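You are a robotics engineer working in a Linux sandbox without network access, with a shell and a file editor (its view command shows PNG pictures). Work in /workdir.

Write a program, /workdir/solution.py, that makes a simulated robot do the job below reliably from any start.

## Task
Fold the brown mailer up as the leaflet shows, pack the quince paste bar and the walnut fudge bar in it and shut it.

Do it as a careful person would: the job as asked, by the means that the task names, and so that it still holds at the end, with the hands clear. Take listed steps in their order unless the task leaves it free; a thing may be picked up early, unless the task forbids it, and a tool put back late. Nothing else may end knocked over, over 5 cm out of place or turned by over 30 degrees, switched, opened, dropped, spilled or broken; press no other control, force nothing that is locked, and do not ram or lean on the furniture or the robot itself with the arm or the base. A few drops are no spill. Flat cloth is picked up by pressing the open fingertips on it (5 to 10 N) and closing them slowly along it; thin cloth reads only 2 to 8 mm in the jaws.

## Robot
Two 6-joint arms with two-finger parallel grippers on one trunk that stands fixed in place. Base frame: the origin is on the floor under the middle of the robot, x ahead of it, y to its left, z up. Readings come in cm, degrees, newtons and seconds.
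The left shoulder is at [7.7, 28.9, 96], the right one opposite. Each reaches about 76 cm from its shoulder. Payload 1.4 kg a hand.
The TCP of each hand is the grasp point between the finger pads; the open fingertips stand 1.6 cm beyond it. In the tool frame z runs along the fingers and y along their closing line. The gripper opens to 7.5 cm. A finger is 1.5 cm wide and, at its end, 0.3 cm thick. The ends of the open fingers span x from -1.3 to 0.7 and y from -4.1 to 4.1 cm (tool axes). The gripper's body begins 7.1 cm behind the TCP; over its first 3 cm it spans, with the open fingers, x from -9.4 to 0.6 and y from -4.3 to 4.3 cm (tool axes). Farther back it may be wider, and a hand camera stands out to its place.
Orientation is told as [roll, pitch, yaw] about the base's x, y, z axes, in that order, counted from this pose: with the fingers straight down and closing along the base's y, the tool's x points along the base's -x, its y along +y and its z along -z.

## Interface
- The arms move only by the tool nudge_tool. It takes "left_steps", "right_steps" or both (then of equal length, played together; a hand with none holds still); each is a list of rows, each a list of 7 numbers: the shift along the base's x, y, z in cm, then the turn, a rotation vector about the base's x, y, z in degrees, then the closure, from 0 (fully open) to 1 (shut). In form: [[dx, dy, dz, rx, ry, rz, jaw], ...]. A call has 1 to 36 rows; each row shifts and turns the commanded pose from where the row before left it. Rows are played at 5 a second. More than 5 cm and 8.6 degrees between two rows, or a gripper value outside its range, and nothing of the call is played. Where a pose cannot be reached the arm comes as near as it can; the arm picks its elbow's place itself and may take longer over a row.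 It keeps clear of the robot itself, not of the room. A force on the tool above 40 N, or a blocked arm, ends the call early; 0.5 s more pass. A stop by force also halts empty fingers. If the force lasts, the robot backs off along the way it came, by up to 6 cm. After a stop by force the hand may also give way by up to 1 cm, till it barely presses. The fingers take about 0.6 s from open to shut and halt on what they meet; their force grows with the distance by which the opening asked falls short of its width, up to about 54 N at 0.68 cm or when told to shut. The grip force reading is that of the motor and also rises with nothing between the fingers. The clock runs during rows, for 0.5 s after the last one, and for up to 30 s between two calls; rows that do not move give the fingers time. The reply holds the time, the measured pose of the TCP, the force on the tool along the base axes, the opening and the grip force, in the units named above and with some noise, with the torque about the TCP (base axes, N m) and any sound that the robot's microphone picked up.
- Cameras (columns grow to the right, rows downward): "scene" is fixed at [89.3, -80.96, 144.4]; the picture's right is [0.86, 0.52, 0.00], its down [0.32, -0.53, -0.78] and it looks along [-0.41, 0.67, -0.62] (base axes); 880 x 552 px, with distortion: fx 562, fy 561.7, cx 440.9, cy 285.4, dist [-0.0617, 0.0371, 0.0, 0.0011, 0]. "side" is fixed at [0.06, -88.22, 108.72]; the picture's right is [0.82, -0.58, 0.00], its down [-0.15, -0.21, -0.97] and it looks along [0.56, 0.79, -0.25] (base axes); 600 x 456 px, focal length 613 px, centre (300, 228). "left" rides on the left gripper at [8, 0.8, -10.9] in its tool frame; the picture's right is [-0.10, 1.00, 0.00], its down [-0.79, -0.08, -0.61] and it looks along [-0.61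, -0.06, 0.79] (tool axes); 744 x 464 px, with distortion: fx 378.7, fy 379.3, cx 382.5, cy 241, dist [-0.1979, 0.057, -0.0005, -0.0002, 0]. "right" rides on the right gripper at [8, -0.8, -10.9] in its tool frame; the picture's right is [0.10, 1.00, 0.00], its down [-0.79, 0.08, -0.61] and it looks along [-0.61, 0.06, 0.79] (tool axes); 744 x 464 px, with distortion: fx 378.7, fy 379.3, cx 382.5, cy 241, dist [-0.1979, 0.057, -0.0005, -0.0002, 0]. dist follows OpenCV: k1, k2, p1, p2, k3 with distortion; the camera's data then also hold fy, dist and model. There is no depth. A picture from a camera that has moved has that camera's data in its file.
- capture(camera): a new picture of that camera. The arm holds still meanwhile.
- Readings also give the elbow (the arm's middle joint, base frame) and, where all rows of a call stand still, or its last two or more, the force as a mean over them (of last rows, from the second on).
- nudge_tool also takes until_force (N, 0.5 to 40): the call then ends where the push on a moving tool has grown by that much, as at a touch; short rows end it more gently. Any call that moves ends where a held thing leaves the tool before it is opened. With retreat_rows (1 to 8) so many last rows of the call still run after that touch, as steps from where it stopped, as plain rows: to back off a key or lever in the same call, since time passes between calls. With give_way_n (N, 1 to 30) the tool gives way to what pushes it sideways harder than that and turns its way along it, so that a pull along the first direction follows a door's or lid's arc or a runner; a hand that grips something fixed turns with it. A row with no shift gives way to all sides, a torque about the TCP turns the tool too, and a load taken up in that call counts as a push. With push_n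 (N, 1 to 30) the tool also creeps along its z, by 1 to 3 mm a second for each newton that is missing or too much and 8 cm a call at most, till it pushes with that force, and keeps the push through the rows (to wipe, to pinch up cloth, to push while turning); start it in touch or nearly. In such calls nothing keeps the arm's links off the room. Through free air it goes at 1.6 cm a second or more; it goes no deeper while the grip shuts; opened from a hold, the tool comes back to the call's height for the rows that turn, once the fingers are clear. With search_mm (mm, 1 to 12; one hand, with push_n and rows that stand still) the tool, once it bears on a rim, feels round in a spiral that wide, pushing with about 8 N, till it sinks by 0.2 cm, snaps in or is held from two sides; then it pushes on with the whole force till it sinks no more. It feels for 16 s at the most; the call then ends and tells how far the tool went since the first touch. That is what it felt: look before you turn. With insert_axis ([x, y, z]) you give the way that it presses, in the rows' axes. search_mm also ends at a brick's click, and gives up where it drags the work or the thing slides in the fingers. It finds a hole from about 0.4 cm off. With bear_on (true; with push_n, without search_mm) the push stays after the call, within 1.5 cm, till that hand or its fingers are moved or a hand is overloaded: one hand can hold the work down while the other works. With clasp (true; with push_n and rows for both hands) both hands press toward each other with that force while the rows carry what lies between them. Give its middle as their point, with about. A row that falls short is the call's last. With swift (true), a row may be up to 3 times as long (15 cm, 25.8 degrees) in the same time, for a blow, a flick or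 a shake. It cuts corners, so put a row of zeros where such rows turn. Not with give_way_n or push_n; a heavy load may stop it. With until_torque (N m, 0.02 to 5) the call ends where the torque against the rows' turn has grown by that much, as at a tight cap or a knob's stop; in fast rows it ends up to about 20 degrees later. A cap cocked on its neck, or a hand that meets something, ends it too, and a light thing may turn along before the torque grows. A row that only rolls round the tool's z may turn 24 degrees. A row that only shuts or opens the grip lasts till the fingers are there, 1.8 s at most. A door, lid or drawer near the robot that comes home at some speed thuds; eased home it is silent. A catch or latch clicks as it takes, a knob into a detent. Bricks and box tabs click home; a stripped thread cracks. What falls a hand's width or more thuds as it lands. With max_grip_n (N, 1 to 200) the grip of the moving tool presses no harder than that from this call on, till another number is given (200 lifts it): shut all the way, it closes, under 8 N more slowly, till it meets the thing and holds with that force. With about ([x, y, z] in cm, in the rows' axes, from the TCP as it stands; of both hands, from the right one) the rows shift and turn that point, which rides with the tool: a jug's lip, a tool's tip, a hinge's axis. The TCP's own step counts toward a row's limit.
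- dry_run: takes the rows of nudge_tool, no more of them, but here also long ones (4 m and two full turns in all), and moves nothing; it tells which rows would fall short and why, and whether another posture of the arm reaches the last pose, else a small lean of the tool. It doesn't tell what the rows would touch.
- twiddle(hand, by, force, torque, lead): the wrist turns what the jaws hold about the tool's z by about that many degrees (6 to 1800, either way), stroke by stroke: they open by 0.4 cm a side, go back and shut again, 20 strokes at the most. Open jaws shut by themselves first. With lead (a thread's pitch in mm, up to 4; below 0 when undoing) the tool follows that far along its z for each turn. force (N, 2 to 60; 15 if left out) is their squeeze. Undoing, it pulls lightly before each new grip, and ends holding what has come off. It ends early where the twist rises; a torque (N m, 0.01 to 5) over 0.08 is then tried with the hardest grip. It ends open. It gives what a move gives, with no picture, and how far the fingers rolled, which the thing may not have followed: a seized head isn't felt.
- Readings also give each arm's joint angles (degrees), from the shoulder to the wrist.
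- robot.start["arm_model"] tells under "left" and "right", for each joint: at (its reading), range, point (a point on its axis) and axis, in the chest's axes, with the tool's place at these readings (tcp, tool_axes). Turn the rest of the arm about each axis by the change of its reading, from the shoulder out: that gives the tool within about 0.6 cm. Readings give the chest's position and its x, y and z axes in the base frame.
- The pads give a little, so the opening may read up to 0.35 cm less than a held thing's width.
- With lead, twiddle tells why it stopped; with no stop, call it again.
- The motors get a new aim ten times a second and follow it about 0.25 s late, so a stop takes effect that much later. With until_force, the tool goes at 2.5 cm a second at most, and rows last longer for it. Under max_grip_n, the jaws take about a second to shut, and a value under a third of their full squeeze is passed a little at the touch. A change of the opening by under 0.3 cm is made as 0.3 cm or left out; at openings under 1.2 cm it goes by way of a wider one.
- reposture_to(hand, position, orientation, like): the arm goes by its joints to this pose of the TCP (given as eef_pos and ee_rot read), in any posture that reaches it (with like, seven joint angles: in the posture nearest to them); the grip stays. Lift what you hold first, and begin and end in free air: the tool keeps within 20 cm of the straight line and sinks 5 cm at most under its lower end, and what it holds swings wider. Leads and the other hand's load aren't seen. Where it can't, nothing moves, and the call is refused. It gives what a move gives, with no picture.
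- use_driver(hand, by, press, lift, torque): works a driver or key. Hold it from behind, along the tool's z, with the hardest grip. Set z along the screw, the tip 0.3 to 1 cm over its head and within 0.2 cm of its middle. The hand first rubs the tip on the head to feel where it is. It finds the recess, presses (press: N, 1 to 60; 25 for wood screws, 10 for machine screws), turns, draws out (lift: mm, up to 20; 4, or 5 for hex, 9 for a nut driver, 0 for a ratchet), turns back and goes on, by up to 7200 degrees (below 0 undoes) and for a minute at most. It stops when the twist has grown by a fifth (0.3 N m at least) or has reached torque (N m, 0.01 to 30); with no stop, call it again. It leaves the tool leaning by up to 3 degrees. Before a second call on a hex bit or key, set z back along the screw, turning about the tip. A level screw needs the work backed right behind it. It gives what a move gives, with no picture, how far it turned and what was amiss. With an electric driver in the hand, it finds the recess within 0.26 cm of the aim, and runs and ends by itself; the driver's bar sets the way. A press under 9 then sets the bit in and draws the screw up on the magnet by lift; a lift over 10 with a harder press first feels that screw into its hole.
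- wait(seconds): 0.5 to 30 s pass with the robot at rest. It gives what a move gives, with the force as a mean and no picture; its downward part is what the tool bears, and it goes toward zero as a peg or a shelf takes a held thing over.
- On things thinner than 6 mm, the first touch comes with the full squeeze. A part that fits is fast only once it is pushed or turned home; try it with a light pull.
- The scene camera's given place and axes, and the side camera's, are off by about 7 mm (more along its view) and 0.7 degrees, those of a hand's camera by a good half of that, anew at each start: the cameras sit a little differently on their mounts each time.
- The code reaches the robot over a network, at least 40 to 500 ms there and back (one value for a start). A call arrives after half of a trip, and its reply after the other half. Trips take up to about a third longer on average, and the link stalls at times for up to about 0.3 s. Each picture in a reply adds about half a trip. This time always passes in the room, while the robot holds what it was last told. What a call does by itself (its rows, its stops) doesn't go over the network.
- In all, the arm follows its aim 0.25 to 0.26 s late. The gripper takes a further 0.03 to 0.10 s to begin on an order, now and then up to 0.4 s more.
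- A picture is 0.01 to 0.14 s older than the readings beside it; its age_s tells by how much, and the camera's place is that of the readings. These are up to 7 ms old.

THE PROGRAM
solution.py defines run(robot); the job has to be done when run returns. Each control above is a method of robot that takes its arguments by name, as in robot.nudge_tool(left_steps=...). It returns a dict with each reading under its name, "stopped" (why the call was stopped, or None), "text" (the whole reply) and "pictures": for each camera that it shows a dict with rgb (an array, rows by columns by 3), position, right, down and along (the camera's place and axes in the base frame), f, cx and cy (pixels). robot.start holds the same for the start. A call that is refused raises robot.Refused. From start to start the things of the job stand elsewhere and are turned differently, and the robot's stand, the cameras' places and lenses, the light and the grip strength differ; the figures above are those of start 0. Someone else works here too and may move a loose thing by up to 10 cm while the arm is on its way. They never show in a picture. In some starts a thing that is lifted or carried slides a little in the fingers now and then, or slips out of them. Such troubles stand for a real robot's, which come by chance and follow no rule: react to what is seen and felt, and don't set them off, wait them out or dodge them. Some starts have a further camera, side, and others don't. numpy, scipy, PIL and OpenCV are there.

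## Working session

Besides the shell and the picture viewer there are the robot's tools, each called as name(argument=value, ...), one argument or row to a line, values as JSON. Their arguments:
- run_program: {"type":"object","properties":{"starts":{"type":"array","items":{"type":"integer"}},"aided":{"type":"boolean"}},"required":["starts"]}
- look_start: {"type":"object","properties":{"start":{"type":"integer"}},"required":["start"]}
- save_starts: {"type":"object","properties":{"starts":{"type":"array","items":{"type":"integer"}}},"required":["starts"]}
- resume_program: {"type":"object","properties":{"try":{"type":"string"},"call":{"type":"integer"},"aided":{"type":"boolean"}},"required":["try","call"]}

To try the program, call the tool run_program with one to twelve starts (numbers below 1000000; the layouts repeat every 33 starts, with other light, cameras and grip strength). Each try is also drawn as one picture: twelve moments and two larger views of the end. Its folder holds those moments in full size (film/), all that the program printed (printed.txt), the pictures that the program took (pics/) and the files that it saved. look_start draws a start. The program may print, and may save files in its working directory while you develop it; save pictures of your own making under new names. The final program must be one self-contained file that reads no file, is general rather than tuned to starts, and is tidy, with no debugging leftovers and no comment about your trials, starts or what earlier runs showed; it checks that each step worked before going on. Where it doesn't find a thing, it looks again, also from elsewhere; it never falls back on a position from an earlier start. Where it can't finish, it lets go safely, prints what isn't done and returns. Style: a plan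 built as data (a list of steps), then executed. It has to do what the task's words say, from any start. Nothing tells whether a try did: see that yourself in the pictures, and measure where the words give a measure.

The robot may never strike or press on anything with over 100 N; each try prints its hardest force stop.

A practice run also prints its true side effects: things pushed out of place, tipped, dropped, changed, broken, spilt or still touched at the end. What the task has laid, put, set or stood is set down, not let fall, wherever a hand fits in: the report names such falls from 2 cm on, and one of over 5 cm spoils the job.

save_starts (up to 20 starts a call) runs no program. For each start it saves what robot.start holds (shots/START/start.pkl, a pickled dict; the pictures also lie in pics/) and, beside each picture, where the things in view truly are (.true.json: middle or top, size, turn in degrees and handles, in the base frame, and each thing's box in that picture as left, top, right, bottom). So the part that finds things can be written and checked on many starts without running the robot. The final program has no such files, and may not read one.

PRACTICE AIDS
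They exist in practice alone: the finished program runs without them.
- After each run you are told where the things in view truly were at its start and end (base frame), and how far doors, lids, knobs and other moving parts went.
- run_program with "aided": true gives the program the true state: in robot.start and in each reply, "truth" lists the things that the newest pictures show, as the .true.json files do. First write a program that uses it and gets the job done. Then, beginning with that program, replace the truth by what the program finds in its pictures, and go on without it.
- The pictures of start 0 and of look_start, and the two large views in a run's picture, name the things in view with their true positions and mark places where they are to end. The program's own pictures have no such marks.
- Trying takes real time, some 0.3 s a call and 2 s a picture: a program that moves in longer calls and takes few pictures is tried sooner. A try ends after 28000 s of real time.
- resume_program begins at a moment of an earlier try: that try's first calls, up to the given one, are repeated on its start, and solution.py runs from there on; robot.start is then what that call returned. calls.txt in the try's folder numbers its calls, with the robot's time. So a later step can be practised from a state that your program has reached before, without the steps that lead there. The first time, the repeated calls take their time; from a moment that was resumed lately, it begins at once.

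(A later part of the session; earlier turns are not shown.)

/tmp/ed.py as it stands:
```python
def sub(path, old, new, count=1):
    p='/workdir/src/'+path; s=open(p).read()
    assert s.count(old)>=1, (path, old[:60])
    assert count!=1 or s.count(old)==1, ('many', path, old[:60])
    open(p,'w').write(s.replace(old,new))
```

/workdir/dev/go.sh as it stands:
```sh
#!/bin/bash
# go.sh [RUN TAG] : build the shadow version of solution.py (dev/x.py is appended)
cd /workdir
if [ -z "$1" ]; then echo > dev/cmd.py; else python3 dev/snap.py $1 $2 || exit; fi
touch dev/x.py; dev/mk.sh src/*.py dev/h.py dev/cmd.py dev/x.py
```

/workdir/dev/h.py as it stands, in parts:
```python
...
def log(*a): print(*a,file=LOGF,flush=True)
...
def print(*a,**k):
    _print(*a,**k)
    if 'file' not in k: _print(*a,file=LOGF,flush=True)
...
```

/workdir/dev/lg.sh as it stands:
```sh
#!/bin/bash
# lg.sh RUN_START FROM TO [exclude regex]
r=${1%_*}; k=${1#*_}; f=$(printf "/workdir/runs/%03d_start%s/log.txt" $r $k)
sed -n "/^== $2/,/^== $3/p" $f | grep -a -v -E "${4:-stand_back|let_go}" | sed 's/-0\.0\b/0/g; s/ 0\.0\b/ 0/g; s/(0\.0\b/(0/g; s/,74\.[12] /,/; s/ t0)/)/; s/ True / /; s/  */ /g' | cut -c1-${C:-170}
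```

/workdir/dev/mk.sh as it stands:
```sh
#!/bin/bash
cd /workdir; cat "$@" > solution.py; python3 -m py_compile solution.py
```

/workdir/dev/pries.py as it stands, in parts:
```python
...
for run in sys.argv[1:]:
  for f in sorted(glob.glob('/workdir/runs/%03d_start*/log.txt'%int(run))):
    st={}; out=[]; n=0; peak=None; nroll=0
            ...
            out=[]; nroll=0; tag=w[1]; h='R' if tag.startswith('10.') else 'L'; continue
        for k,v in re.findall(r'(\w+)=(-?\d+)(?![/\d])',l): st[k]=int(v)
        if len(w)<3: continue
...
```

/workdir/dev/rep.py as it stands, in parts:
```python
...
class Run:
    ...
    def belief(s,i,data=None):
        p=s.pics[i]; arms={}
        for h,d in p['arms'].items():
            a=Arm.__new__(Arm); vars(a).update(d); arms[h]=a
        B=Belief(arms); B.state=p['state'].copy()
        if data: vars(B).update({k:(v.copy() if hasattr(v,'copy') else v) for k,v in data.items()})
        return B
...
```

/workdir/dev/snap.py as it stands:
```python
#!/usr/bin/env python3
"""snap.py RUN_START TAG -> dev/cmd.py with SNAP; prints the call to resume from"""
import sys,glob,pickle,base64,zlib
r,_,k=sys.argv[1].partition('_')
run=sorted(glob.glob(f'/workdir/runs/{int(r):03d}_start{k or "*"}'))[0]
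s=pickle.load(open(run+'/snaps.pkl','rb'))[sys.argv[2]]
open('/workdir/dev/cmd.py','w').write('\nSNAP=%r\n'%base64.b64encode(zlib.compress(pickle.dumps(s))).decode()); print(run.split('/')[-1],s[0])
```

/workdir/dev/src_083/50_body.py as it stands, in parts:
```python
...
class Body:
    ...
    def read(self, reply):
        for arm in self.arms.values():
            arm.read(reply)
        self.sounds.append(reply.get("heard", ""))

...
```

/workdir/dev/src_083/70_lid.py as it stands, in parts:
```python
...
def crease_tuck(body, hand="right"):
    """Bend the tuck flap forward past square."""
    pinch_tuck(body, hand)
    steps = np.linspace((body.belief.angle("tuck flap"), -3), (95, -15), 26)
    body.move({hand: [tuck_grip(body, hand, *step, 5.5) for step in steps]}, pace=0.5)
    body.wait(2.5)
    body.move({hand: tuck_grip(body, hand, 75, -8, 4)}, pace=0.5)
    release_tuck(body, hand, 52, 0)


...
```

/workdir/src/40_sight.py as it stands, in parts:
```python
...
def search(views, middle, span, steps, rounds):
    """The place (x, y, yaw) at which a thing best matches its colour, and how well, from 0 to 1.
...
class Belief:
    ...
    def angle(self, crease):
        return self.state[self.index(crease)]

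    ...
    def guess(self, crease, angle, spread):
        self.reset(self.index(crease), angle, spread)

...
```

```bash
cd /workdir; cat > dev/tucks.py <<'EOF'
#!/usr/bin/env python3
"""tucks.py RUN...: (lid,tuck) along every tuck_in, with the box's shift"""
import sys,glob,re
for run in sys.argv[1:]:
  for f in sorted(glob.glob('/workdir/runs/%03d_start*/log.txt'%int(run))):
    st={}; out=None; M=None
    for l in open(f,errors='ignore'):
        m=re.search(r'M\((\S+?),(\S+?),\S+ y(-?\d+)',l)
        if m: M=tuple(map(float,m.groups()))
        if l.startswith('=='):
            if out: print(*out)
            out=[f.split('/')[-2][1:].replace('start',''),l.split()[1],'%d,%d|'%(st.get('lid',0),st.get('tuck',0))] if l.split()[1].startswith('18') else None; M0=M; continue
        for k,v in re.findall(r'(\w+)=(-?\d+)(?![/\d])',l): st[k]=int(v)
        w=l.split()
        if out and len(w)>2 and w[1]=='tuck_in': out.append('%d,%d'%(st.get('lid',0),st.get('tuck',0))); n=len(out)
        if out and (l.startswith('END') or l.startswith('shut')): print(*out[:3],*out[5:],'d(%.1f %.1f %d)'%tuple(a-b for a,b in zip(M,M0))); out=None
EOF
python3 dev/tucks.py 82 83 | cut -c1-150; C=170 dev/lg.sh 82_104 18.1 18.2 | tail -14
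```

```text
82_102 18.1 11,51| 23,54 36,62 48,64 53,73 57,80 57,102 57,112 59,112 59,112 67,108 69,104 71,104 91,88 d(0.2 0.2 5)
82_104 18.1 14,51| 14,51 14,51 26,55 37,61 48,67 51,73 56,89 56,108 54,118 49,124 53,124 62,115 62,112 62,105 69,105
82_104 18.2 36,68| 36,68 37,68 45,70 50,82 50,104 52,119 52,119 52,117 58,115 62,112 62,107 68,104 91,88 d(-0.1 0.0 5)
82_115 18.1 14,51| 25,57 37,62 48,66 51,75 57,84 55,105 57,112 52,120 55,120 69,110 69,107 76,101 92,88 d(0.0 0.2 5)
82_118 18.1 13,52| 24,56 34,65 45,70 50,71 57,82 57,102 57,107 57,107 60,109 68,104 68,104 71,104 91,88 d(0.3 0.1 6)
82_119 18.1 13,51| 24,55 36,61 49,64 52,71 57,82 57,102 57,108 57,108 63,108 67,104 68,104 75,101 92,88 d(0.6 -0.1 -6)
82_120 18.1 12,52| 24,57 37,60 48,63 51,70 55,87 55,107 53,114 51,119 56,117 67,104 67,104 74,102 92,88 d(0.4 -0.2 -5)
82_121 18.1 14,51| 25,56 37,61 49,62 52,72 56,84 56,103 56,106 57,109 62,109 69,104 70,104 74,101 92,88 d(0.2 -0.3 -7)
82_122 18.1 11,53| 22,58 34,67 46,70 49,81 53,92 53,115 53,121 50,121 54,121 64,114 68,104 68,104 91,88 d(0.3 -0.1 -6)
82_126 18.1 15,51| 26,56 37,61 48,65 53,71 58,82 58,103 58,110 59,110 59,110 67,109 70,105 74,102 92,88 d(0.0 -0.2 -6)
82_130 18.1 14,51| 25,55 37,62 47,65 52,71 58,80 58,99 58,104 60,107 63,105 70,105 70,103 76,101 91,88 d(0.6 -0.1 -7)
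83_122 18.1 10,55| 22,65 28,76 40,73 64,73 67,73 67,73 71,73 71,68 d(2.8 0.1 13)
83_122 18.2 42,65| 42,65 42,65 49,65 53,77 53,96 53,116 55,124 61,124 63,124 63,119 63,119 76,100 92,88 d(0.2 0.0 3)
83_131 18.1 10,50| 23,56 36,61 47,65 52,75 55,85 53,106 56,111 52,114 57,114 68,104 68,104 74,102 91,88 d(0.6 0.2 6)
83_132 18.1 12,52| 25,57 38,62 48,64 53,73 58,83 58,100 58,106 61,108 61,108 70,104 72,102 76,100 92,88 d(0.5 0.0 -6)
83_133 18.1 13,52| 24,56 36,62 48,64 50,72 57,82 57,97 57,104 60,107 60,107 68,104 68,104 74,102 92,88 d(0.3 -0.2 -6)
83_134 18.1 14,52| 25,56 37,62 49,64 53,73 54,92 50,116 50,122 48,125 55,122 66,110 68,104 73,102 92,88 d(0.0 0.1 5)
83_136 18.1 15,50| 26,56 38,61 48,64 53,70 57,81 57,104 57,111 57,111 60,111 67,111 70,107 76,101 92,88 d(-0.3 -0.4 -7)
83_139 18.1 14,51| 26,56 37,62 48,65 52,74 58,86 58,101 58,110 61,113 66,109 70,106 70,106 76,100 92,88 d(0.4 0.3 7)
83_141 18.1 12,52| 24,60 36,63 47,67 50,74 57,83 57,103 57,114 61,114 61,112 68,112 70,108 74,102 91,88 d(0.0 0.1 5)
83_143 18.1 11,52| 25,57 38,61 50,64 53,70 60,80 60,97 60,101 60,103 60,103 73,103 73,103 75,101 92,88 d(0.5 -0.3 -6)
83_145 18.1 12,52| 24,56 36,62 47,66 50,76 55,85 55,106 55,113 52,113 56,113 68,104 68,104 72,104 91,88 d(0.4 -0.2 -5)
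83_156 18.1 15,51| 27,56 38,60 49,64 52,71 57,84 57,103 57,110 52,117 57,117 70,103 70,103 77,100 92,88 d(0.1 0.0 6)
 495 tuck_in r(0.2 -4.9 10.5)F(1 -2 5) l(1.9 6.3 4.9) lid=56 tuck=89 M(39.7,0.5,y-83)
 496 tuck_in r(0.2 -4.1 10.2)e(0.2 0.6 0.3)F(2 -5 3) l(1.9 6.3 4.8) tuck=108
 497 tuck_in r(0 -3.7 9.8)e(0 0.8 0.2) l(1.9 6.3 4.8) lid=54 tuck=118
 498 tuck_in r(-0.4 -3.2 9.9)e(-0.4 1.6 1.3) l(1.8 6.2 4.6) lid=49 tuck=124
 499 tuck_in r(-0.5 -3.6 9.1)e(-0.5 1.5 1.6) l(1.8 6.2 4.4) lid=53
 500 tuck_in r(-0.7 -4.7 8.0)e(-0.7 0.5 1.7) l(1.6 5.9 4.2)e(-0.2 -0.7 -0.4) lid=62 tuck=115 M(39.4,0.5,y-84)
 501 tuck_in r(-0.5 -4.8 8.1)e(-0.5 0.4 1.7) l(1.7 6.2 4.4) tuck=112
 502 tuck_in r(-0.4 -1.6 10.3)e(-0.4 0.7 1.5) l(2.0 7.4 5.2)e(0.2 -0.2 0.6) tuck=105
 walnut fudge bar [39.6 2.9 78.3] y95 t20
 503 tuck_in r(-0.5 -0.9 9.2)e(-0.5 1.8 3.2)F(1 -1 15) fwall=91 lid=69 Lin=88
 walnut fudge bar [39.7 2.6 77. ] y98 t0
 504 ease_off r(-0.4 -1.0 17.2) l(-3.3 9.4 10.9) lid=36 tuck=68
 look#34 508 slr 683/667 err(0.4 -0.1 0.1) Rtop=89/93 | 
== 18.2 shut the lid call 508 t1037 M(39.3,0.5,y-84) err(0.4 -0.1 0.1) Rtop=89/93
```

```bash
cd /workdir; python3 - <<'EOF'
exec(open('/tmp/ed.py').read())
sub('70_lid.py','''    steps = np.linspace((body.belief.angle("tuck flap"), -3), (95, -15), 26)
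''','''    steps = np.linspace((body.belief.angle("tuck flap"), -3), (95, -15), 26)
    body.belief.guess("tuck flap", 45, 15)
''')
EOF
C=150 dev/lg.sh 83_139 13.1 13.2 "stand_back" | tail -22;  C=150 dev/lg.sh 83_145 12.1 12.2 "stand_back" | tail -20; C=150 dev/lg.sh 82_121 12.1 12.2 "stand_back" | tail -20
```

```text
 bar walnut [83, 84, 85] [ 37.7 -41.9 9.2] err [ 0.3 -0.1 0.2]
 403 take_bar r(42.9 -10.8 8.6) 
 bar walnut [86] [ 37.6 -42.2 8.8] err [ 0.2 -0.4 -0.2]
 405 take_bar r(42.3 -4.5 4.2) 
 bar walnut [87] [ 37.9 -41.9 9.5] err [ 0.5 -0.1 0.5]
 407 take_bar r(42.4 -4.7 0.6) 
 408 take_bar r(42.3 -4.9 0.4)w4.33 g7 
 walnut fudge bar [ 37.3 -41.7 76.4] y-171 t0
 409 take_bar r(42.2 -5.0 1.9)w4.33 g8 
 walnut fudge bar [ 37.8 -27.3 74.8] y-112 t0
 EXTRA 410 nudge_tool {'stopped in row 13 (right hand)': 'the held thing left the tool; the commanded pose is now the measured one'} stopped in row 13
 410 pack_bar r(22.1 -2.9 2.6) l(-22.6 -9.7 26.1) 
 look#30 412 sl 385/429 err(0.5 0.1 -0.5) Ltop=90/94 Lin=90/86 Rtop=90/93 Rin=90/86 | 
pack the walnut fudge bar: the walnut fudge bar is not in the jaws
 413 let_go l(-22.5 -9.6 26.1) 
 414 let_go r(22.0 -2.9 2.6) 
 415 let_go l(-22.4 -9.6 26.1) 
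 416 let_go l(-26.9 -11.6 34.9) 
 417 let_go r(21.8 -2.9 2.5) 
 418 let_go r(25.4 -4.9 11.7) 
 look#31 422 slr 664/695 err(0.5 0 -0.6) Ltop=90/94 Lin=90/86 Rtop=90/93 Rin=90/86 | 
== 13.2 pack the walnut fudge bar call 422 t829 M(40.7,0.4,y-88) err(0.5 0 -0.6) Ltop=90/94 Lin=90/86 Rtop=90/93 Rin=90/86
 bar quince [77] [ 42.9 41.9 180. ] err [0.7 0.8 0. ]
 375 take_bar l(-42.0 0.1 4.2) 
 bar quince [78] [ 43.1 41.7 179. ] err [ 0.9 0.6 -1. ]
 377 take_bar l(-41.9 -0.2 0.6) 
 378 take_bar l(-41.8 -0.3 0.4)w4.49 g7 
 quince paste bar [41.9 41.1 76.3] y0 t1
 379 take_bar l(-41.7 -0.6 1.7)e(0.2 -0.6 -0.5)w4.49 g7 
 quince paste bar [41.6 38.6 74.9] y-11 t0
 EXTRA 380 nudge_tool {'stopped in row 6 (left hand)': 'the held thing left the tool; the commanded pose is now the measured one'} stopped in row 6 (l
 380 pack_bar l(-34.9 -1.2 2.2) r(22.1 -9.9 26.0) 
 look#26 382 sr 559/577 err(0.6 0.3 -0.4) Ltop=89/93 Lin=90/86 Rtop=89/93 Rin=90/86 | 
pack the quince paste bar: the quince paste bar is not in the jaws
 383 let_go l(-35.0 -1.2 2.2) 
 384 let_go r(22.0 -10.0 26.0) 
 385 let_go l(-35.0 -1.3 2.1) 
 386 let_go l(-36.3 -4.6 11.5) 
 387 let_go r(22.0 -10.0 26.0) 
 388 let_go r(26.3 -12.0 34.8) 
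 look#27 392 slr 790/834 err(0.5 0.4 -0.4) Ltop=89/93 Lin=90/86 Rtop=89/93 Rin=90/86 | 
== 12.2 pack the quince paste bar call 392 t793 M(41.3,-0.4,y-91) err(0.5 0.4 -0.4) Ltop=89/93 Lin=90/86 Rtop=89/93 Rin=90/86
 500 tuck_in l(-0.2 -2.0 17.2)e(-0.2 0.7 0.4) r(-1.8 6.6 4.2) lid=25 tuck=56
 501 tuck_in l(-0.1 -4.2 15.0) r(-1.7 6.7 4.1) lid=37 tuck=61
 502 tuck_in l(-0.1 -5.7 12.7) r(-1.6 6.6 4.0) lid=49 tuck=62
 503 tuck_in l(-0.2 -5.8 11.7) r(-1.7 6.4 4.4) lid=52 tuck=72
 quince paste bar [40.4 0.8 75.2] y84 t0
 walnut fudge bar [39.9 0.7 77. ] y85 t0
 504 tuck_in l(-0.6 -4.8 10.6)e(-0.6 0.2 -0.2) r(-1.8 6.3 4.6)e(-0.1 -0.4 0.3) lid=56 tuck=84 M(40.1,0.3,y-96)
 505 tuck_in l(-0.6 -4.1 10.1)e(-0.6 0.5 0.1)F(-2 -4 5) r(-1.8 6.3 4.5)e(-0.1 -0.4 0.3) tuck=103
 506 tuck_in l(-0.3 -3.7 10.1)e(-0.3 0.7 0.4)F(-3 -4 3) r(-1.7 6.5 4.3) tuck=106 M(40.4,0.1,y-96)
 507 tuck_in l(0.2 -3.8 9.3)e(0.2 0.9 0.7) r(-1.7 6.6 4.2) lid=57 tuck=109
 508 tuck_in l(0.4 -4.2 8.5)e(0.4 0.8 0.9) r(-1.7 6.6 4.1) lid=62
 509 tuck_in l(0.7 -4.7 7.3)e(0.7 0.5 0.8) r(-1.6 6.5 4.1) lid=69 tuck=104
 510 tuck_in l(0.8 -4.8 7.1)e(0.8 0.4 0.6) r(-1.6 6.4 4.0) lid=70
 511 tuck_in l(-0.5 -2.2 8.9) r(-1.7 7.6 4.5) lid=74 tuck=101 M(40.1,0.0,y-97)
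 512 tuck_in l(-0.6 -2.7 6.4)e(-0.6 -0.1 0.2)F(-0 -2 12) lid=92 tuck=88
 513 ease_off l(-1.1 -2.5 14.4)e(-0.5 0.3 0) r(3.6 9.4 9.7) 
 look#35 517 slr 1054/1061 err(-0.3 0.5 0.5) lid=86/92 Ltop=89/93 Lin=90/86 Rtop=90/93 Rin=90/86 | 
The mailer is folded, packed and shut.
END 18.1 call 517 t1104 cpu39 pics 111 M(40.1,0.0,y-97) err(-0.3 0.5 0.5) lid=86/92 Ltop=89/93 Lin=90/86 Rtop=90/93 Rin=90/86
tries 1.2 7.2
```

```bash
cd /workdir; awk 'length>120{print FILENAME": "FNR}' src/*.py; python3 -m pyflakes <(cat src/*.py) 2>/dev/null | head; dev/go.sh; python3 -c "import ast;ast.parse(open('/workdir/solution.py').read())"
```

```text
(no output)
```

run_program(
  starts=[114,135,137,138,140,142,144,146,147,151,160,163],
  aided=true,
)

```text
start 114: the program ran to its end; ended at 1087 s after 562 calls; force stops 0; side effects: none; picture: runs/084_start114/film.png
truly, at the start (base frame, cm): brown mailer middle [35.8, -0.2, 74.1], turned -100.0 degrees; quince paste bar middle [37.5, 28.1, 74.9], turned 172.0 degrees; brown mailer inside top [36.2, -0.3, 74.3], turned -100.0 degrees; walnut fudge bar middle [40.2, -38.2, 74.8], turned 62.0 degrees; brown mailer right inner wall middle [32.3, -19.0, 74.1], turned to 0.0 degrees (shut 90.0, open 0.0); brown mailer left front ear middle [29.5, 12.6, 74.1], turned to -0.0 degrees (shut 90.0, open 0.0); brown mailer right wall top middle [32.9, -15.8, 74.1], turned to 0.0 degrees (shut 90.0, open 0.0); brown mailer left outer wall middle [38.1, 12.0, 74.1], turned to -0.0 degrees (shut 90.0, open 0.0); brown mailer right outer wall middle [33.6, -12.4, 74.1], turned to -0.0 degrees (shut 90.0, open 0.0); brown mailer left wall top middle [38.7, 15.3, 74.1], turned to 0.0 degrees (shut 90.0, open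 0.0); brown mailer front wall middle [27.3, 1.3, 74.1], turned to 0.0 degrees (shut 90.0, open 0.0); brown mailer right back ear middle [42.1, -13.1, 74.1], turned to 0.0 degrees (shut 90.0, open 0.0); brown mailer left inner wall middle [39.3, 18.6, 74.1], turned to 0.0 degrees (shut 90.0, open 0.0); brown mailer right front ear middle [25.3, -10.0, 74.1], turned to -0.0 degrees (shut 90.0, open 0.0); brown mailer left back ear middle [46.3, 9.5, 74.1], turned to 0.0 degrees (shut 90.0, open 0.0); brown mailer back wall middle [44.4, -1.8, 74.1], turned to -0.0 degrees (shut 90.0, open 0.0)
truly, at the end (base frame, cm): brown mailer middle [38.2, -1.6, 74.1], turned -97.0 degrees; quince paste bar middle [38.7, -1.2, 75.2], turned 82.0 degrees; brown mailer inside top [38.6, -1.6, 74.3], turned -97.0 degrees; walnut fudge bar middle [37.9, -1.9, 77.0], turned 85.0 degrees; brown mailer right wall top middle [37.1, -10.5, 80.2], turned to 92.6 degrees (shut 90.0, open 0.0); brown mailer left wall top middle [39.2, 7.4, 80.2], turned to 93.2 degrees (shut 90.0, open 0.0); brown mailer left front ear middle [36.1, 7.8, 77.1], turned to 89.5 degrees (shut 90.0, open 0.0); brown mailer right front ear middle [34.0, -10.1, 77.1], turned to 89.5 degrees (shut 90.0, open 0.0); brown mailer right outer wall middle [37.1, -10.8, 77.2], turned to 89.6 degrees (shut 90.0, open 0.0); brown mailer right lid wing middle [37.3, -9.7, 77.8], turned to 89.0 degrees (shut 90.0, open 0.0); brown mailer right inner wall middle [37.2, -10.1, 77.2], turned to 86.7 degrees (shut 90.0, open 0.0); brown mailer left outer wall middle [39.3, 7.7, 77.2], turned to 89.6 degrees (shut 90.0, open 0.0); brown mailer left lid wing middle [39.2, 6.6, 77.8], turned to 89.0 degrees (shut 90.0, open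 0.0); brown mailer left inner wall middle [39.2, 7.0, 77.2], turned to 86.1 degrees (shut 90.0, open 0.0); brown mailer right back ear middle [40.2, -10.9, 77.0], turned to 89.5 degrees (shut 90.0, open 0.0); brown mailer left back ear middle [42.3, 7.0, 77.0], turned to 89.5 degrees (shut 90.0, open 0.0)
truly, parts that move: brown mailer right inner wall turns from 90 (shut) to 0 (open) degrees: 0 at the start, 0 to 109.7 on the way, 86.7 at the end; brown mailer left front ear turns from 90 (shut) to 0 (open) degrees: -0 at the start, -19.6 to 153 on the way, 89.5 at the end; brown mailer right wall top turns from 90 (shut) to 0 (open) degrees: 0 at the start, -0.5 to 94.9 on the way, 92.6 at the end; brown mailer left outer wall turns from 90 (shut) to 0 (open) degrees: -0 at the start, -0.1 to 90.4 on the way, 89.6 at the end; brown mailer right outer wall turns from 90 (shut) to 0 (open) degrees: -0 at the start, -0 to 90.6 on the way, 89.6 at the end; brown mailer left wall top turns from 90 (shut) to 0 (open) degrees: 0 at the start, 0 to 99.5 on the way, 93.2 at the end; brown mailer front wall turns from 90 (shut) to 0 (open) degrees: 0 at the start, 0 to 145.1 on the way, 89.2 at the end; brown mailer right back ear turns from 90 (shut) to 0 (open) degrees: 0 at the start, -25.7 to 147 on the way, 89.5 at the end
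lay the blank crosswise: the left hand has strayed from its way
The mailer is folded, packed and shut.
END 18.1 call 562 t1087 cpu33 pics 117 M(38.2,-1.6,74.1 y-97 t0) err(-0.2 0.1 0.3) lid=87/91 Ltop=90/93 Lin=90/86 Lwing=112/89 Rtop=89/93
tries 3.2 3.3 7.2

start 135: the program ran to its end; ended at 1021 s after 518 calls; force stops 0; side effects: none; picture: runs/084_start135/film.png
truly, at the start (base frame, cm): brown mailer middle [41.7, -12.3, 74.1], turned -119.0 degrees; quince paste bar middle [55.0, 19.3, 74.9], turned -84.0 degrees; brown mailer inside top [42.1, -12.4, 74.3], turned -119.0 degrees; walnut fudge bar middle [42.0, -39.2, 74.8], turned -17.0 degrees; brown mailer right outer wall middle [35.6, -23.1, 74.1], turned to -0.0 degrees (shut 90.0, open 0.0); brown mailer right wall top middle [34.0, -26.0, 74.1], turned to 0.0 degrees (shut 90.0, open 0.0); brown mailer right front ear middle [28.6, -18.1, 74.1], turned to -0.0 degrees (shut 90.0, open 0.0); brown mailer right inner wall middle [32.4, -28.9, 74.1], turned to 0.0 degrees (shut 90.0, open 0.0); brown mailer right back ear middle [43.6, -26.5, 74.1], turned to 0.0 degrees (shut 90.0, open 0.0); brown mailer front wall middle [34.2, -8.0, 74.1], turned to 0.0 degrees (shut 90.0, open 0.0); brown mailer back wall middle [49.3, -16.5, 74.1], turned to -0.0 degrees (shut 90.0, open 0.0); brown mailer right lid wing middle [51.7, -29.8, 74.1], turned to 0.0 degrees (shut 90.0, open 0.0); brown mailer lid middle [56.8, -20.7, 74.1], turned to -0.0 degrees (shut 90.0, open 0.0); brown mailer left front ear middle [39.9, 2.0, 74.1], turned to -0.0 degrees (shut 90.0, open 0.0); brown mailer left outer wall middle [47.8, -1.4, 74.1], turned to -0.0 degrees (shut 90.0, open 0.0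); brown mailer left back ear middle [54.8, -6.4, 74.1], turned to 0.0 degrees (shut 90.0, open 0.0)
truly, at the end (base frame, cm): brown mailer middle [38.5, -1.2, 74.1], turned -83.0 degrees; quince paste bar middle [38.5, -0.9, 75.2], turned -87.0 degrees; brown mailer inside top [38.9, -1.2, 74.3], turned -83.0 degrees; walnut fudge bar middle [38.8, -1.5, 77.0], turned 95.0 degrees; brown mailer left wall top middle [37.5, 7.7, 80.2], turned to 92.9 degrees (shut 90.0, open 0.0); brown mailer right wall top middle [39.6, -10.2, 80.2], turned to 92.8 degrees (shut 90.0, open 0.0); brown mailer left front ear middle [34.3, 7.3, 77.1], turned to 89.5 degrees (shut 90.0, open 0.0); brown mailer right front ear middle [36.4, -10.6, 77.1], turned to 89.5 degrees (shut 90.0, open 0.0); brown mailer left outer wall middle [37.4, 8.0, 77.2], turned to 89.6 degrees (shut 90.0, open 0.0); brown mailer left lid wing middle [37.6, 6.9, 77.8], turned to 89.0 degrees (shut 90.0, open 0.0); brown mailer left inner wall middle [37.5, 7.3, 77.2], turned to 86.4 degrees (shut 90.0, open 0.0); brown mailer right outer wall middle [39.6, -10.5, 77.2], turned to 89.6 degrees (shut 90.0, open 0.0); brown mailer right lid wing middle [39.6, -9.4, 77.8], turned to 89.0 degrees (shut 90.0, open 0.0); brown mailer right inner wall middle [39.5, -9.8, 77.2], turned to 86.5 degrees (shut 90.0, open 0.0); brown mailer left back ear middle [40.5, 8.1, 77.0], turned to 89.5 degrees (shut 90.0, open 0.0); brown mailer right back ear middle [42.6, -9.8, 77.0], turned to 89.5 degrees (shut 90.0, open 0.0)
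truly, parts that move: brown mailer right outer wall turns from 90 (shut) to 0 (open) degrees: -0 at the start, -0 to 90.4 on the way, 89.6 at the end; brown mailer right wall top turns from 90 (shut) to 0 (open) degrees: 0 at the start, 0 to 97.9 on the way, 92.8 at the end; brown mailer right front ear turns from 90 (shut) to 0 (open) degrees: -0 at the start, -21 to 153.2 on the way, 89.5 at the end; brown mailer right inner wall turns from 90 (shut) to 0 (open) degrees: 0 at the start, 0 to 112 on the way, 86.5 at the end; brown mailer right back ear turns from 90 (shut) to 0 (open) degrees: 0 at the start, -41 to 148 on the way, 89.5 at the end; brown mailer front wall turns from 90 (shut) to 0 (open) degrees: 0 at the start, 0 to 145.7 on the way, 89.3 at the end; brown mailer back wall turns from 90 (shut) to 0 (open) degrees: -0 at the start, -0 to 151.6 on the way, 90.9 at the end; brown mailer right lid wing turns from 90 (shut) to 0 (open) degrees: 0 at the start, -0.2 to 151.5 on the way, 89 at the end
The mailer is folded, packed and shut.
END 18.1 call 518 t1021 cpu32 pics 111 M(38.5,-1.2,74.1 y-83 t0) err(0.4 -0.1 -1.1) lid=86/92 Ltop=90/93 Lin=90/86 Rtop=89/93
tries 3.2 7.2

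start 137: the program ran to its end; ended at 1003 s after 492 calls; force stops 0; side effects: none; picture: runs/084_start137/film.png
truly, at the start (base frame, cm): brown mailer middle [45.9, 18.8, 74.1], turned 122.0 degrees; quince paste bar middle [55.8, 47.2, 74.9], turned 38.0 degrees; brown mailer inside top [45.6, 18.6, 74.3], turned 122.0 degrees; walnut fudge bar middle [39.0, -16.9, 74.8], turned 27.0 degrees; brown mailer tuck flap middle [24.3, 5.4, 74.1], turned to -0.0 degrees (shut 90.0, open 0.0); brown mailer left lid wing middle [36.7, 0.8, 74.1], turned to 0.0 degrees (shut 90.0, open 0.0); brown mailer lid middle [31.2, 9.7, 74.1], turned to -0.0 degrees (shut 90.0, open 0.0); brown mailer left back ear middle [44.6, 4.5, 74.1], turned to 0.0 degrees (shut 90.0, open 0.0); brown mailer back wall middle [38.5, 14.2, 74.1], turned to -0.0 degrees (shut 90.0, open 0.0); brown mailer right lid wing middle [25.7, 18.6, 74.1], turned to 0.0 degrees (shut 90.0, open 0.0); brown mailer right back ear middle [32.6, 24.0, 74.1], turned to 0.0 degrees (shut 90.0, open 0.0); brown mailer right inner wall middle [35.8, 35.0, 74.1], turned to 0.0 degrees (shut 90.0, open 0.0); brown mailer left outer wall middle [52.4, 8.2, 74.1], turned to -0.0 degrees (shut 90.0, open 0.0); brown mailer left wall top middle [54.2, 5.3, 74.1], turned to 0.0 degrees (shut 90.0, open 0.0); brown mailer left inner wall middle [55.9, 2.5, 74.1], turned to 0.0 degrees (shut 90.0, open 0.0); brown mailer right wall top middle [37.6, 32.2, 74.1], turned to 0.0 degrees (shut 90.0, open 0.0)
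truly, at the end (base frame, cm): brown mailer middle [39.9, 0.9, 74.1], turned -83.0 degrees; quince paste bar middle [40.2, 1.3, 75.2], turned -86.0 degrees; brown mailer inside top [40.3, 1.0, 74.3], turned -83.0 degrees; walnut fudge bar middle [39.5, 0.7, 77.0], turned 95.0 degrees; brown mailer left wall top middle [38.8, 9.9, 80.2], turned to 93.2 degrees (shut 90.0, open 0.0); brown mailer right wall top middle [40.9, -8.0, 80.2], turned to 92.9 degrees (shut 90.0, open 0.0); brown mailer left front ear middle [35.6, 9.5, 77.1], turned to 89.5 degrees (shut 90.0, open 0.0); brown mailer right front ear middle [37.8, -8.4, 77.1], turned to 89.5 degrees (shut 90.0, open 0.0); brown mailer left outer wall middle [38.8, 10.2, 77.2], turned to 89.6 degrees (shut 90.0, open 0.0); brown mailer left lid wing middle [39.0, 9.1, 77.8], turned to 89.0 degrees (shut 90.0, open 0.0); brown mailer left inner wall middle [38.8, 9.5, 77.2], turned to 86.1 degrees (shut 90.0, open 0.0); brown mailer right outer wall middle [41.0, -8.3, 77.2], turned to 89.6 degrees (shut 90.0, open 0.0); brown mailer right lid wing middle [40.9, -7.2, 77.8], turned to 89.0 degrees (shut 90.0, open 0.0); brown mailer right inner wall middle [40.9, -7.6, 77.2], turned to 86.4 degrees (shut 90.0, open 0.0); brown mailer left back ear middle [41.9, 10.3, 77.0], turned to 89.5 degrees (shut 90.0, open 0.0); brown mailer right back ear middle [44.0, -7.6, 77.0], turned to 89.5 degrees (shut 90.0, open 0.0)
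truly, parts that move: brown mailer tuck flap turns from 90 (shut) to 0 (open) degrees: -0 at the start, -0 to 108.8 on the way, 88.1 at the end; brown mailer left lid wing turns from 90 (shut) to 0 (open) degrees: 0 at the start, -0.1 to 150.8 on the way, 89 at the end; brown mailer lid turns from 90 (shut) to 0 (open) degrees: -0 at the start, -20.4 to 91.5 on the way, 91.5 at the end; brown mailer left back ear turns from 90 (shut) to 0 (open) degrees: 0 at the start, -46.8 to 151 on the way, 89.5 at the end; brown mailer back wall turns from 90 (shut) to 0 (open) degrees: -0 at the start, -0 to 152.8 on the way, 90.9 at the end; brown mailer right lid wing turns from 90 (shut) to 0 (open) degrees: 0 at the start, -1.5 to 149.6 on the way, 89 at the end; brown mailer right back ear turns from 90 (shut) to 0 (open) degrees: 0 at the start, -46.8 to 151.9 on the way, 89.5 at the end; brown mailer right inner wall turns from 90 (shut) to 0 (open) degrees: 0 at the start, 0 to 110.6 on the way, 86.4 at the end
The mailer is folded, packed and shut.
END 18.1 call 492 t1002 cpu31 pics 106 M(39.9,0.9,74.1 y-83 t0) err(0.6 -0.1 -0.3) Ltop=90/93 Lin=90/86 Rtop=90/93 Rin=90/86
tries 7.2

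start 138: the program ran to its end; ended at 1156 s after 519 calls; force stops 0; side effects: none; picture: runs/084_start138/film.png
truly, at the start (base frame, cm): brown mailer middle [45.6, -14.6, 74.1], turned -125.0 degrees; quince paste bar middle [42.2, 16.8, 74.9], turned 4.0 degrees; brown mailer inside top [45.9, -14.9, 74.3], turned -125.0 degrees; walnut fudge bar middle [43.2, -37.0, 74.8], turned 7.0 degrees; brown mailer right front ear middle [32.0, -19.0, 74.1], turned to -0.0 degrees (shut 90.0, open 0.0); brown mailer right wall top middle [36.5, -27.5, 74.1], turned to 0.0 degrees (shut 90.0, open 0.0); brown mailer right inner wall middle [34.6, -30.2, 74.1], turned to 0.0 degrees (shut 90.0, open 0.0); brown mailer right outer wall middle [38.4, -24.7, 74.1], turned to -0.0 degrees (shut 90.0, open 0.0); brown mailer right back ear middle [46.0, -29.0, 74.1], turned to 0.0 degrees (shut 90.0, open 0.0); brown mailer front wall middle [38.5, -9.6, 74.1], turned to 0.0 degrees (shut 90.0, open 0.0); brown mailer back wall middle [52.7, -19.7, 74.1], turned to -0.0 degrees (shut 90.0, open 0.0); brown mailer right lid wing middle [53.7, -33.2, 74.1], turned to 0.0 degrees (shut 90.0, open 0.0); brown mailer left front ear middle [45.3, -0.3, 74.1], turned to -0.0 degrees (shut 90.0, open 0.0); brown mailer lid middle [59.7, -24.6, 74.1], turned to -0.0 degrees (shut 90.0, open 0.0); brown mailer left outer wall middle [52.8, -4.5, 74.1], turned to -0.0 degrees (shut 90.0, open 0.0); brown mailer left back ear middle [59.2, -10.2, 74.1], turned to 0.0 degrees (shut 90.0, open 0.0)
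truly, at the end (base frame, cm): brown mailer middle [39.6, 0.6, 74.1], turned -82.0 degrees; quince paste bar middle [39.9, 0.3, 75.2], turned -83.0 degrees; brown mailer inside top [40.0, 0.7, 74.3], turned -82.0 degrees; walnut fudge bar middle [39.7, 0.0, 77.0], turned 97.0 degrees; brown mailer left wall top middle [38.4, 9.5, 80.2], turned to 92.9 degrees (shut 90.0, open 0.0); brown mailer right wall top middle [40.8, -8.3, 80.2], turned to 93.1 degrees (shut 90.0, open 0.0); brown mailer left front ear middle [35.2, 9.1, 77.1], turned to 89.5 degrees (shut 90.0, open 0.0); brown mailer right front ear middle [37.6, -8.8, 77.1], turned to 89.5 degrees (shut 90.0, open 0.0); brown mailer left outer wall middle [38.4, 9.9, 77.2], turned to 89.6 degrees (shut 90.0, open 0.0); brown mailer left lid wing middle [38.6, 8.7, 77.8], turned to 90.1 degrees (shut 90.0, open 0.0); brown mailer left inner wall middle [38.5, 9.2, 77.2], turned to 86.4 degrees (shut 90.0, open 0.0); brown mailer right outer wall middle [40.8, -8.7, 77.2], turned to 89.6 degrees (shut 90.0, open 0.0); brown mailer right lid wing middle [40.8, -7.5, 77.8], turned to 90.0 degrees (shut 90.0, open 0.0); brown mailer right inner wall middle [40.7, -8.0, 77.2], turned to 86.3 degrees (shut 90.0, open 0.0); brown mailer left back ear middle [41.5, 9.9, 77.0], turned to 89.5 degrees (shut 90.0, open 0.0); brown mailer right back ear middle [43.9, -7.9, 77.0], turned to 89.5 degrees (shut 90.0, open 0.0)
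truly, parts that move: brown mailer right front ear turns from 90 (shut) to 0 (open) degrees: -0 at the start, -28.2 to 157.3 on the way, 89.5 at the end; brown mailer right wall top turns from 90 (shut) to 0 (open) degrees: 0 at the start, 0 to 98.5 on the way, 93.1 at the end; brown mailer right inner wall turns from 90 (shut) to 0 (open) degrees: 0 at the start, 0 to 106.4 on the way, 86.3 at the end; brown mailer right outer wall turns from 90 (shut) to 0 (open) degrees: -0 at the start, -0 to 90.4 on the way, 89.6 at the end; brown mailer right back ear turns from 90 (shut) to 0 (open) degrees: 0 at the start, -22.4 to 150.4 on the way, 89.5 at the end; brown mailer front wall turns from 90 (shut) to 0 (open) degrees: 0 at the start, 0 to 148.6 on the way, 89.3 at the end; brown mailer back wall turns from 90 (shut) to 0 (open) degrees: -0 at the start, -0 to 145.9 on the way, 90.9 at the end; brown mailer right lid wing turns from 90 (shut) to 0 (open) degrees: 0 at the start, -1.1 to 152.5 on the way, 90 at the end
The mailer is folded, packed and shut.
END 18.1 call 519 t1155 cpu32 pics 118 M(39.6,0.6,74.1 y-82 t0) err(-0.1 -0.0 -0.3) tuck=85/88 Ltop=90/93 Lin=90/86 Rtop=89/93 Rin=90/86
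tries 7.2

start 140: the program ran to its end; ended at 996 s after 508 calls; force stops 0; side effects: none; picture: runs/084_start140/film.png
truly, at the start (base frame, cm): brown mailer middle [49.9, -20.4, 74.1], turned 150.0 degrees; quince paste bar middle [48.0, 17.8, 74.9], turned 82.0 degrees; brown mailer inside top [49.7, -20.7, 74.3], turned 150.0 degrees; walnut fudge bar middle [55.3, -56.3, 74.8], turned -24.0 degrees; brown mailer tuck flap middle [37.2, -42.4, 74.1], turned to -0.0 degrees (shut 90.0, open 0.0); brown mailer right lid wing middle [32.2, -30.1, 74.1], turned to 0.0 degrees (shut 90.0, open 0.0); brown mailer lid middle [41.3, -35.3, 74.1], turned to -0.0 degrees (shut 90.0, open 0.0); brown mailer left lid wing middle [50.3, -40.6, 74.1], turned to 0.0 degrees (shut 90.0, open 0.0); brown mailer right back ear middle [35.7, -22.0, 74.1], turned to 0.0 degrees (shut 90.0, open 0.0); brown mailer back wall middle [45.5, -27.9, 74.1], turned to -0.0 degrees (shut 90.0, open 0.0); neck gasket middle [42.6, -81.0, 74.3], turned -90.0 degrees
truly, at the end (base frame, cm): brown mailer middle [39.9, 0.2, 74.1], turned -85.0 degrees; quince paste bar middle [40.2, 0.0, 75.2], turned 93.0 degrees; walnut fudge bar middle [39.7, -0.1, 77.0], turned 94.0 degrees; brown mailer left wall top middle [39.1, 9.2, 80.2], turned to 93.5 degrees (shut 90.0, open 0.0); brown mailer right wall top middle [40.8, -8.7, 80.2], turned to 92.8 degrees (shut 90.0, open 0.0); brown mailer left front ear middle [35.9, 8.9, 77.1], turned to 89.5 degrees (shut 90.0, open 0.0); brown mailer left outer wall middle [39.0, 9.5, 77.2], turned to 89.6 degrees (shut 90.0, open 0.0); brown mailer left lid wing middle [39.2, 8.4, 77.8], turned to 89.0 degrees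 (shut 90.0, open 0.0); brown mailer left inner wall middle [39.1, 8.8, 77.2], turned to 85.9 degrees (shut 90.0, open 0.0); brown mailer right outer wall middle [40.8, -9.1, 77.2], turned to 89.6 degrees (shut 90.0, open 0.0); brown mailer right lid wing middle [40.8, -8.0, 77.8], turned to 89.0 degrees (shut 90.0, open 0.0); brown mailer right inner wall middle [40.7, -8.4, 77.2], turned to 86.5 degrees (shut 90.0, open 0.0); brown mailer left back ear middle [42.1, 9.5, 77.0], turned to 89.5 degrees (shut 90.0, open 0.0); brown mailer right back ear middle [43.9, -8.4, 77.0], turned to 89.5 degrees (shut 90.0, open 0.0); brown mailer lid middle [40.0, 0.2, 80.0], turned to 91.5 degrees (shut 90.0, open 0.0); brown mailer front wall middle [34.3, -0.3, 77.2], turned to 89.3 degrees (shut 90.0, open 0.0)
truly, parts that move: brown mailer tuck flap turns from 90 (shut) to 0 (open) degrees: -0 at the start, -0 to 116.4 on the way, 88.1 at the end; brown mailer right lid wing turns from 90 (shut) to 0 (open) degrees: 0 at the start, 0 to 151.4 on the way, 89 at the end; brown mailer lid turns from 90 (shut) to 0 (open) degrees: -0 at the start, -22.4 to 91.5 on the way, 91.5 at the end; brown mailer left lid wing turns from 90 (shut) to 0 (open) degrees: 0 at the start, -1.4 to 150.4 on the way, 89 at the end; brown mailer right back ear turns from 90 (shut) to 0 (open) degrees: 0 at the start, -36.5 to 152.9 on the way, 89.5 at the end; brown mailer back wall turns from 90 (shut) to 0 (open) degrees: -0 at the start, -0 to 150.5 on the way, 90.9 at the end; brown mailer right outer wall turns from 90 (shut) to 0 (open) degrees: -0 at the start, -4.2 to 90.4 on the way, 89.6 at the end; brown mailer right wall top turns from 90 (shut) to 0 (open) degrees: -0 at the start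, -1.1 to 98.7 on the way, 92.8 at the end
The mailer is folded, packed and shut.
END 18.1 call 508 t996 cpu32 pics 112 M(39.9,0.2,74.1 y-85 t0) err(-0.3 0.2 0.8) Ltop=89/94 Lin=90/86 Rtop=90/93 Rin=90/86
tries 7.2

start 142: the program ran to its end; ended at 1118 s after 537 calls; force stops 0; side effects: none; picture: runs/084_start142/film.png
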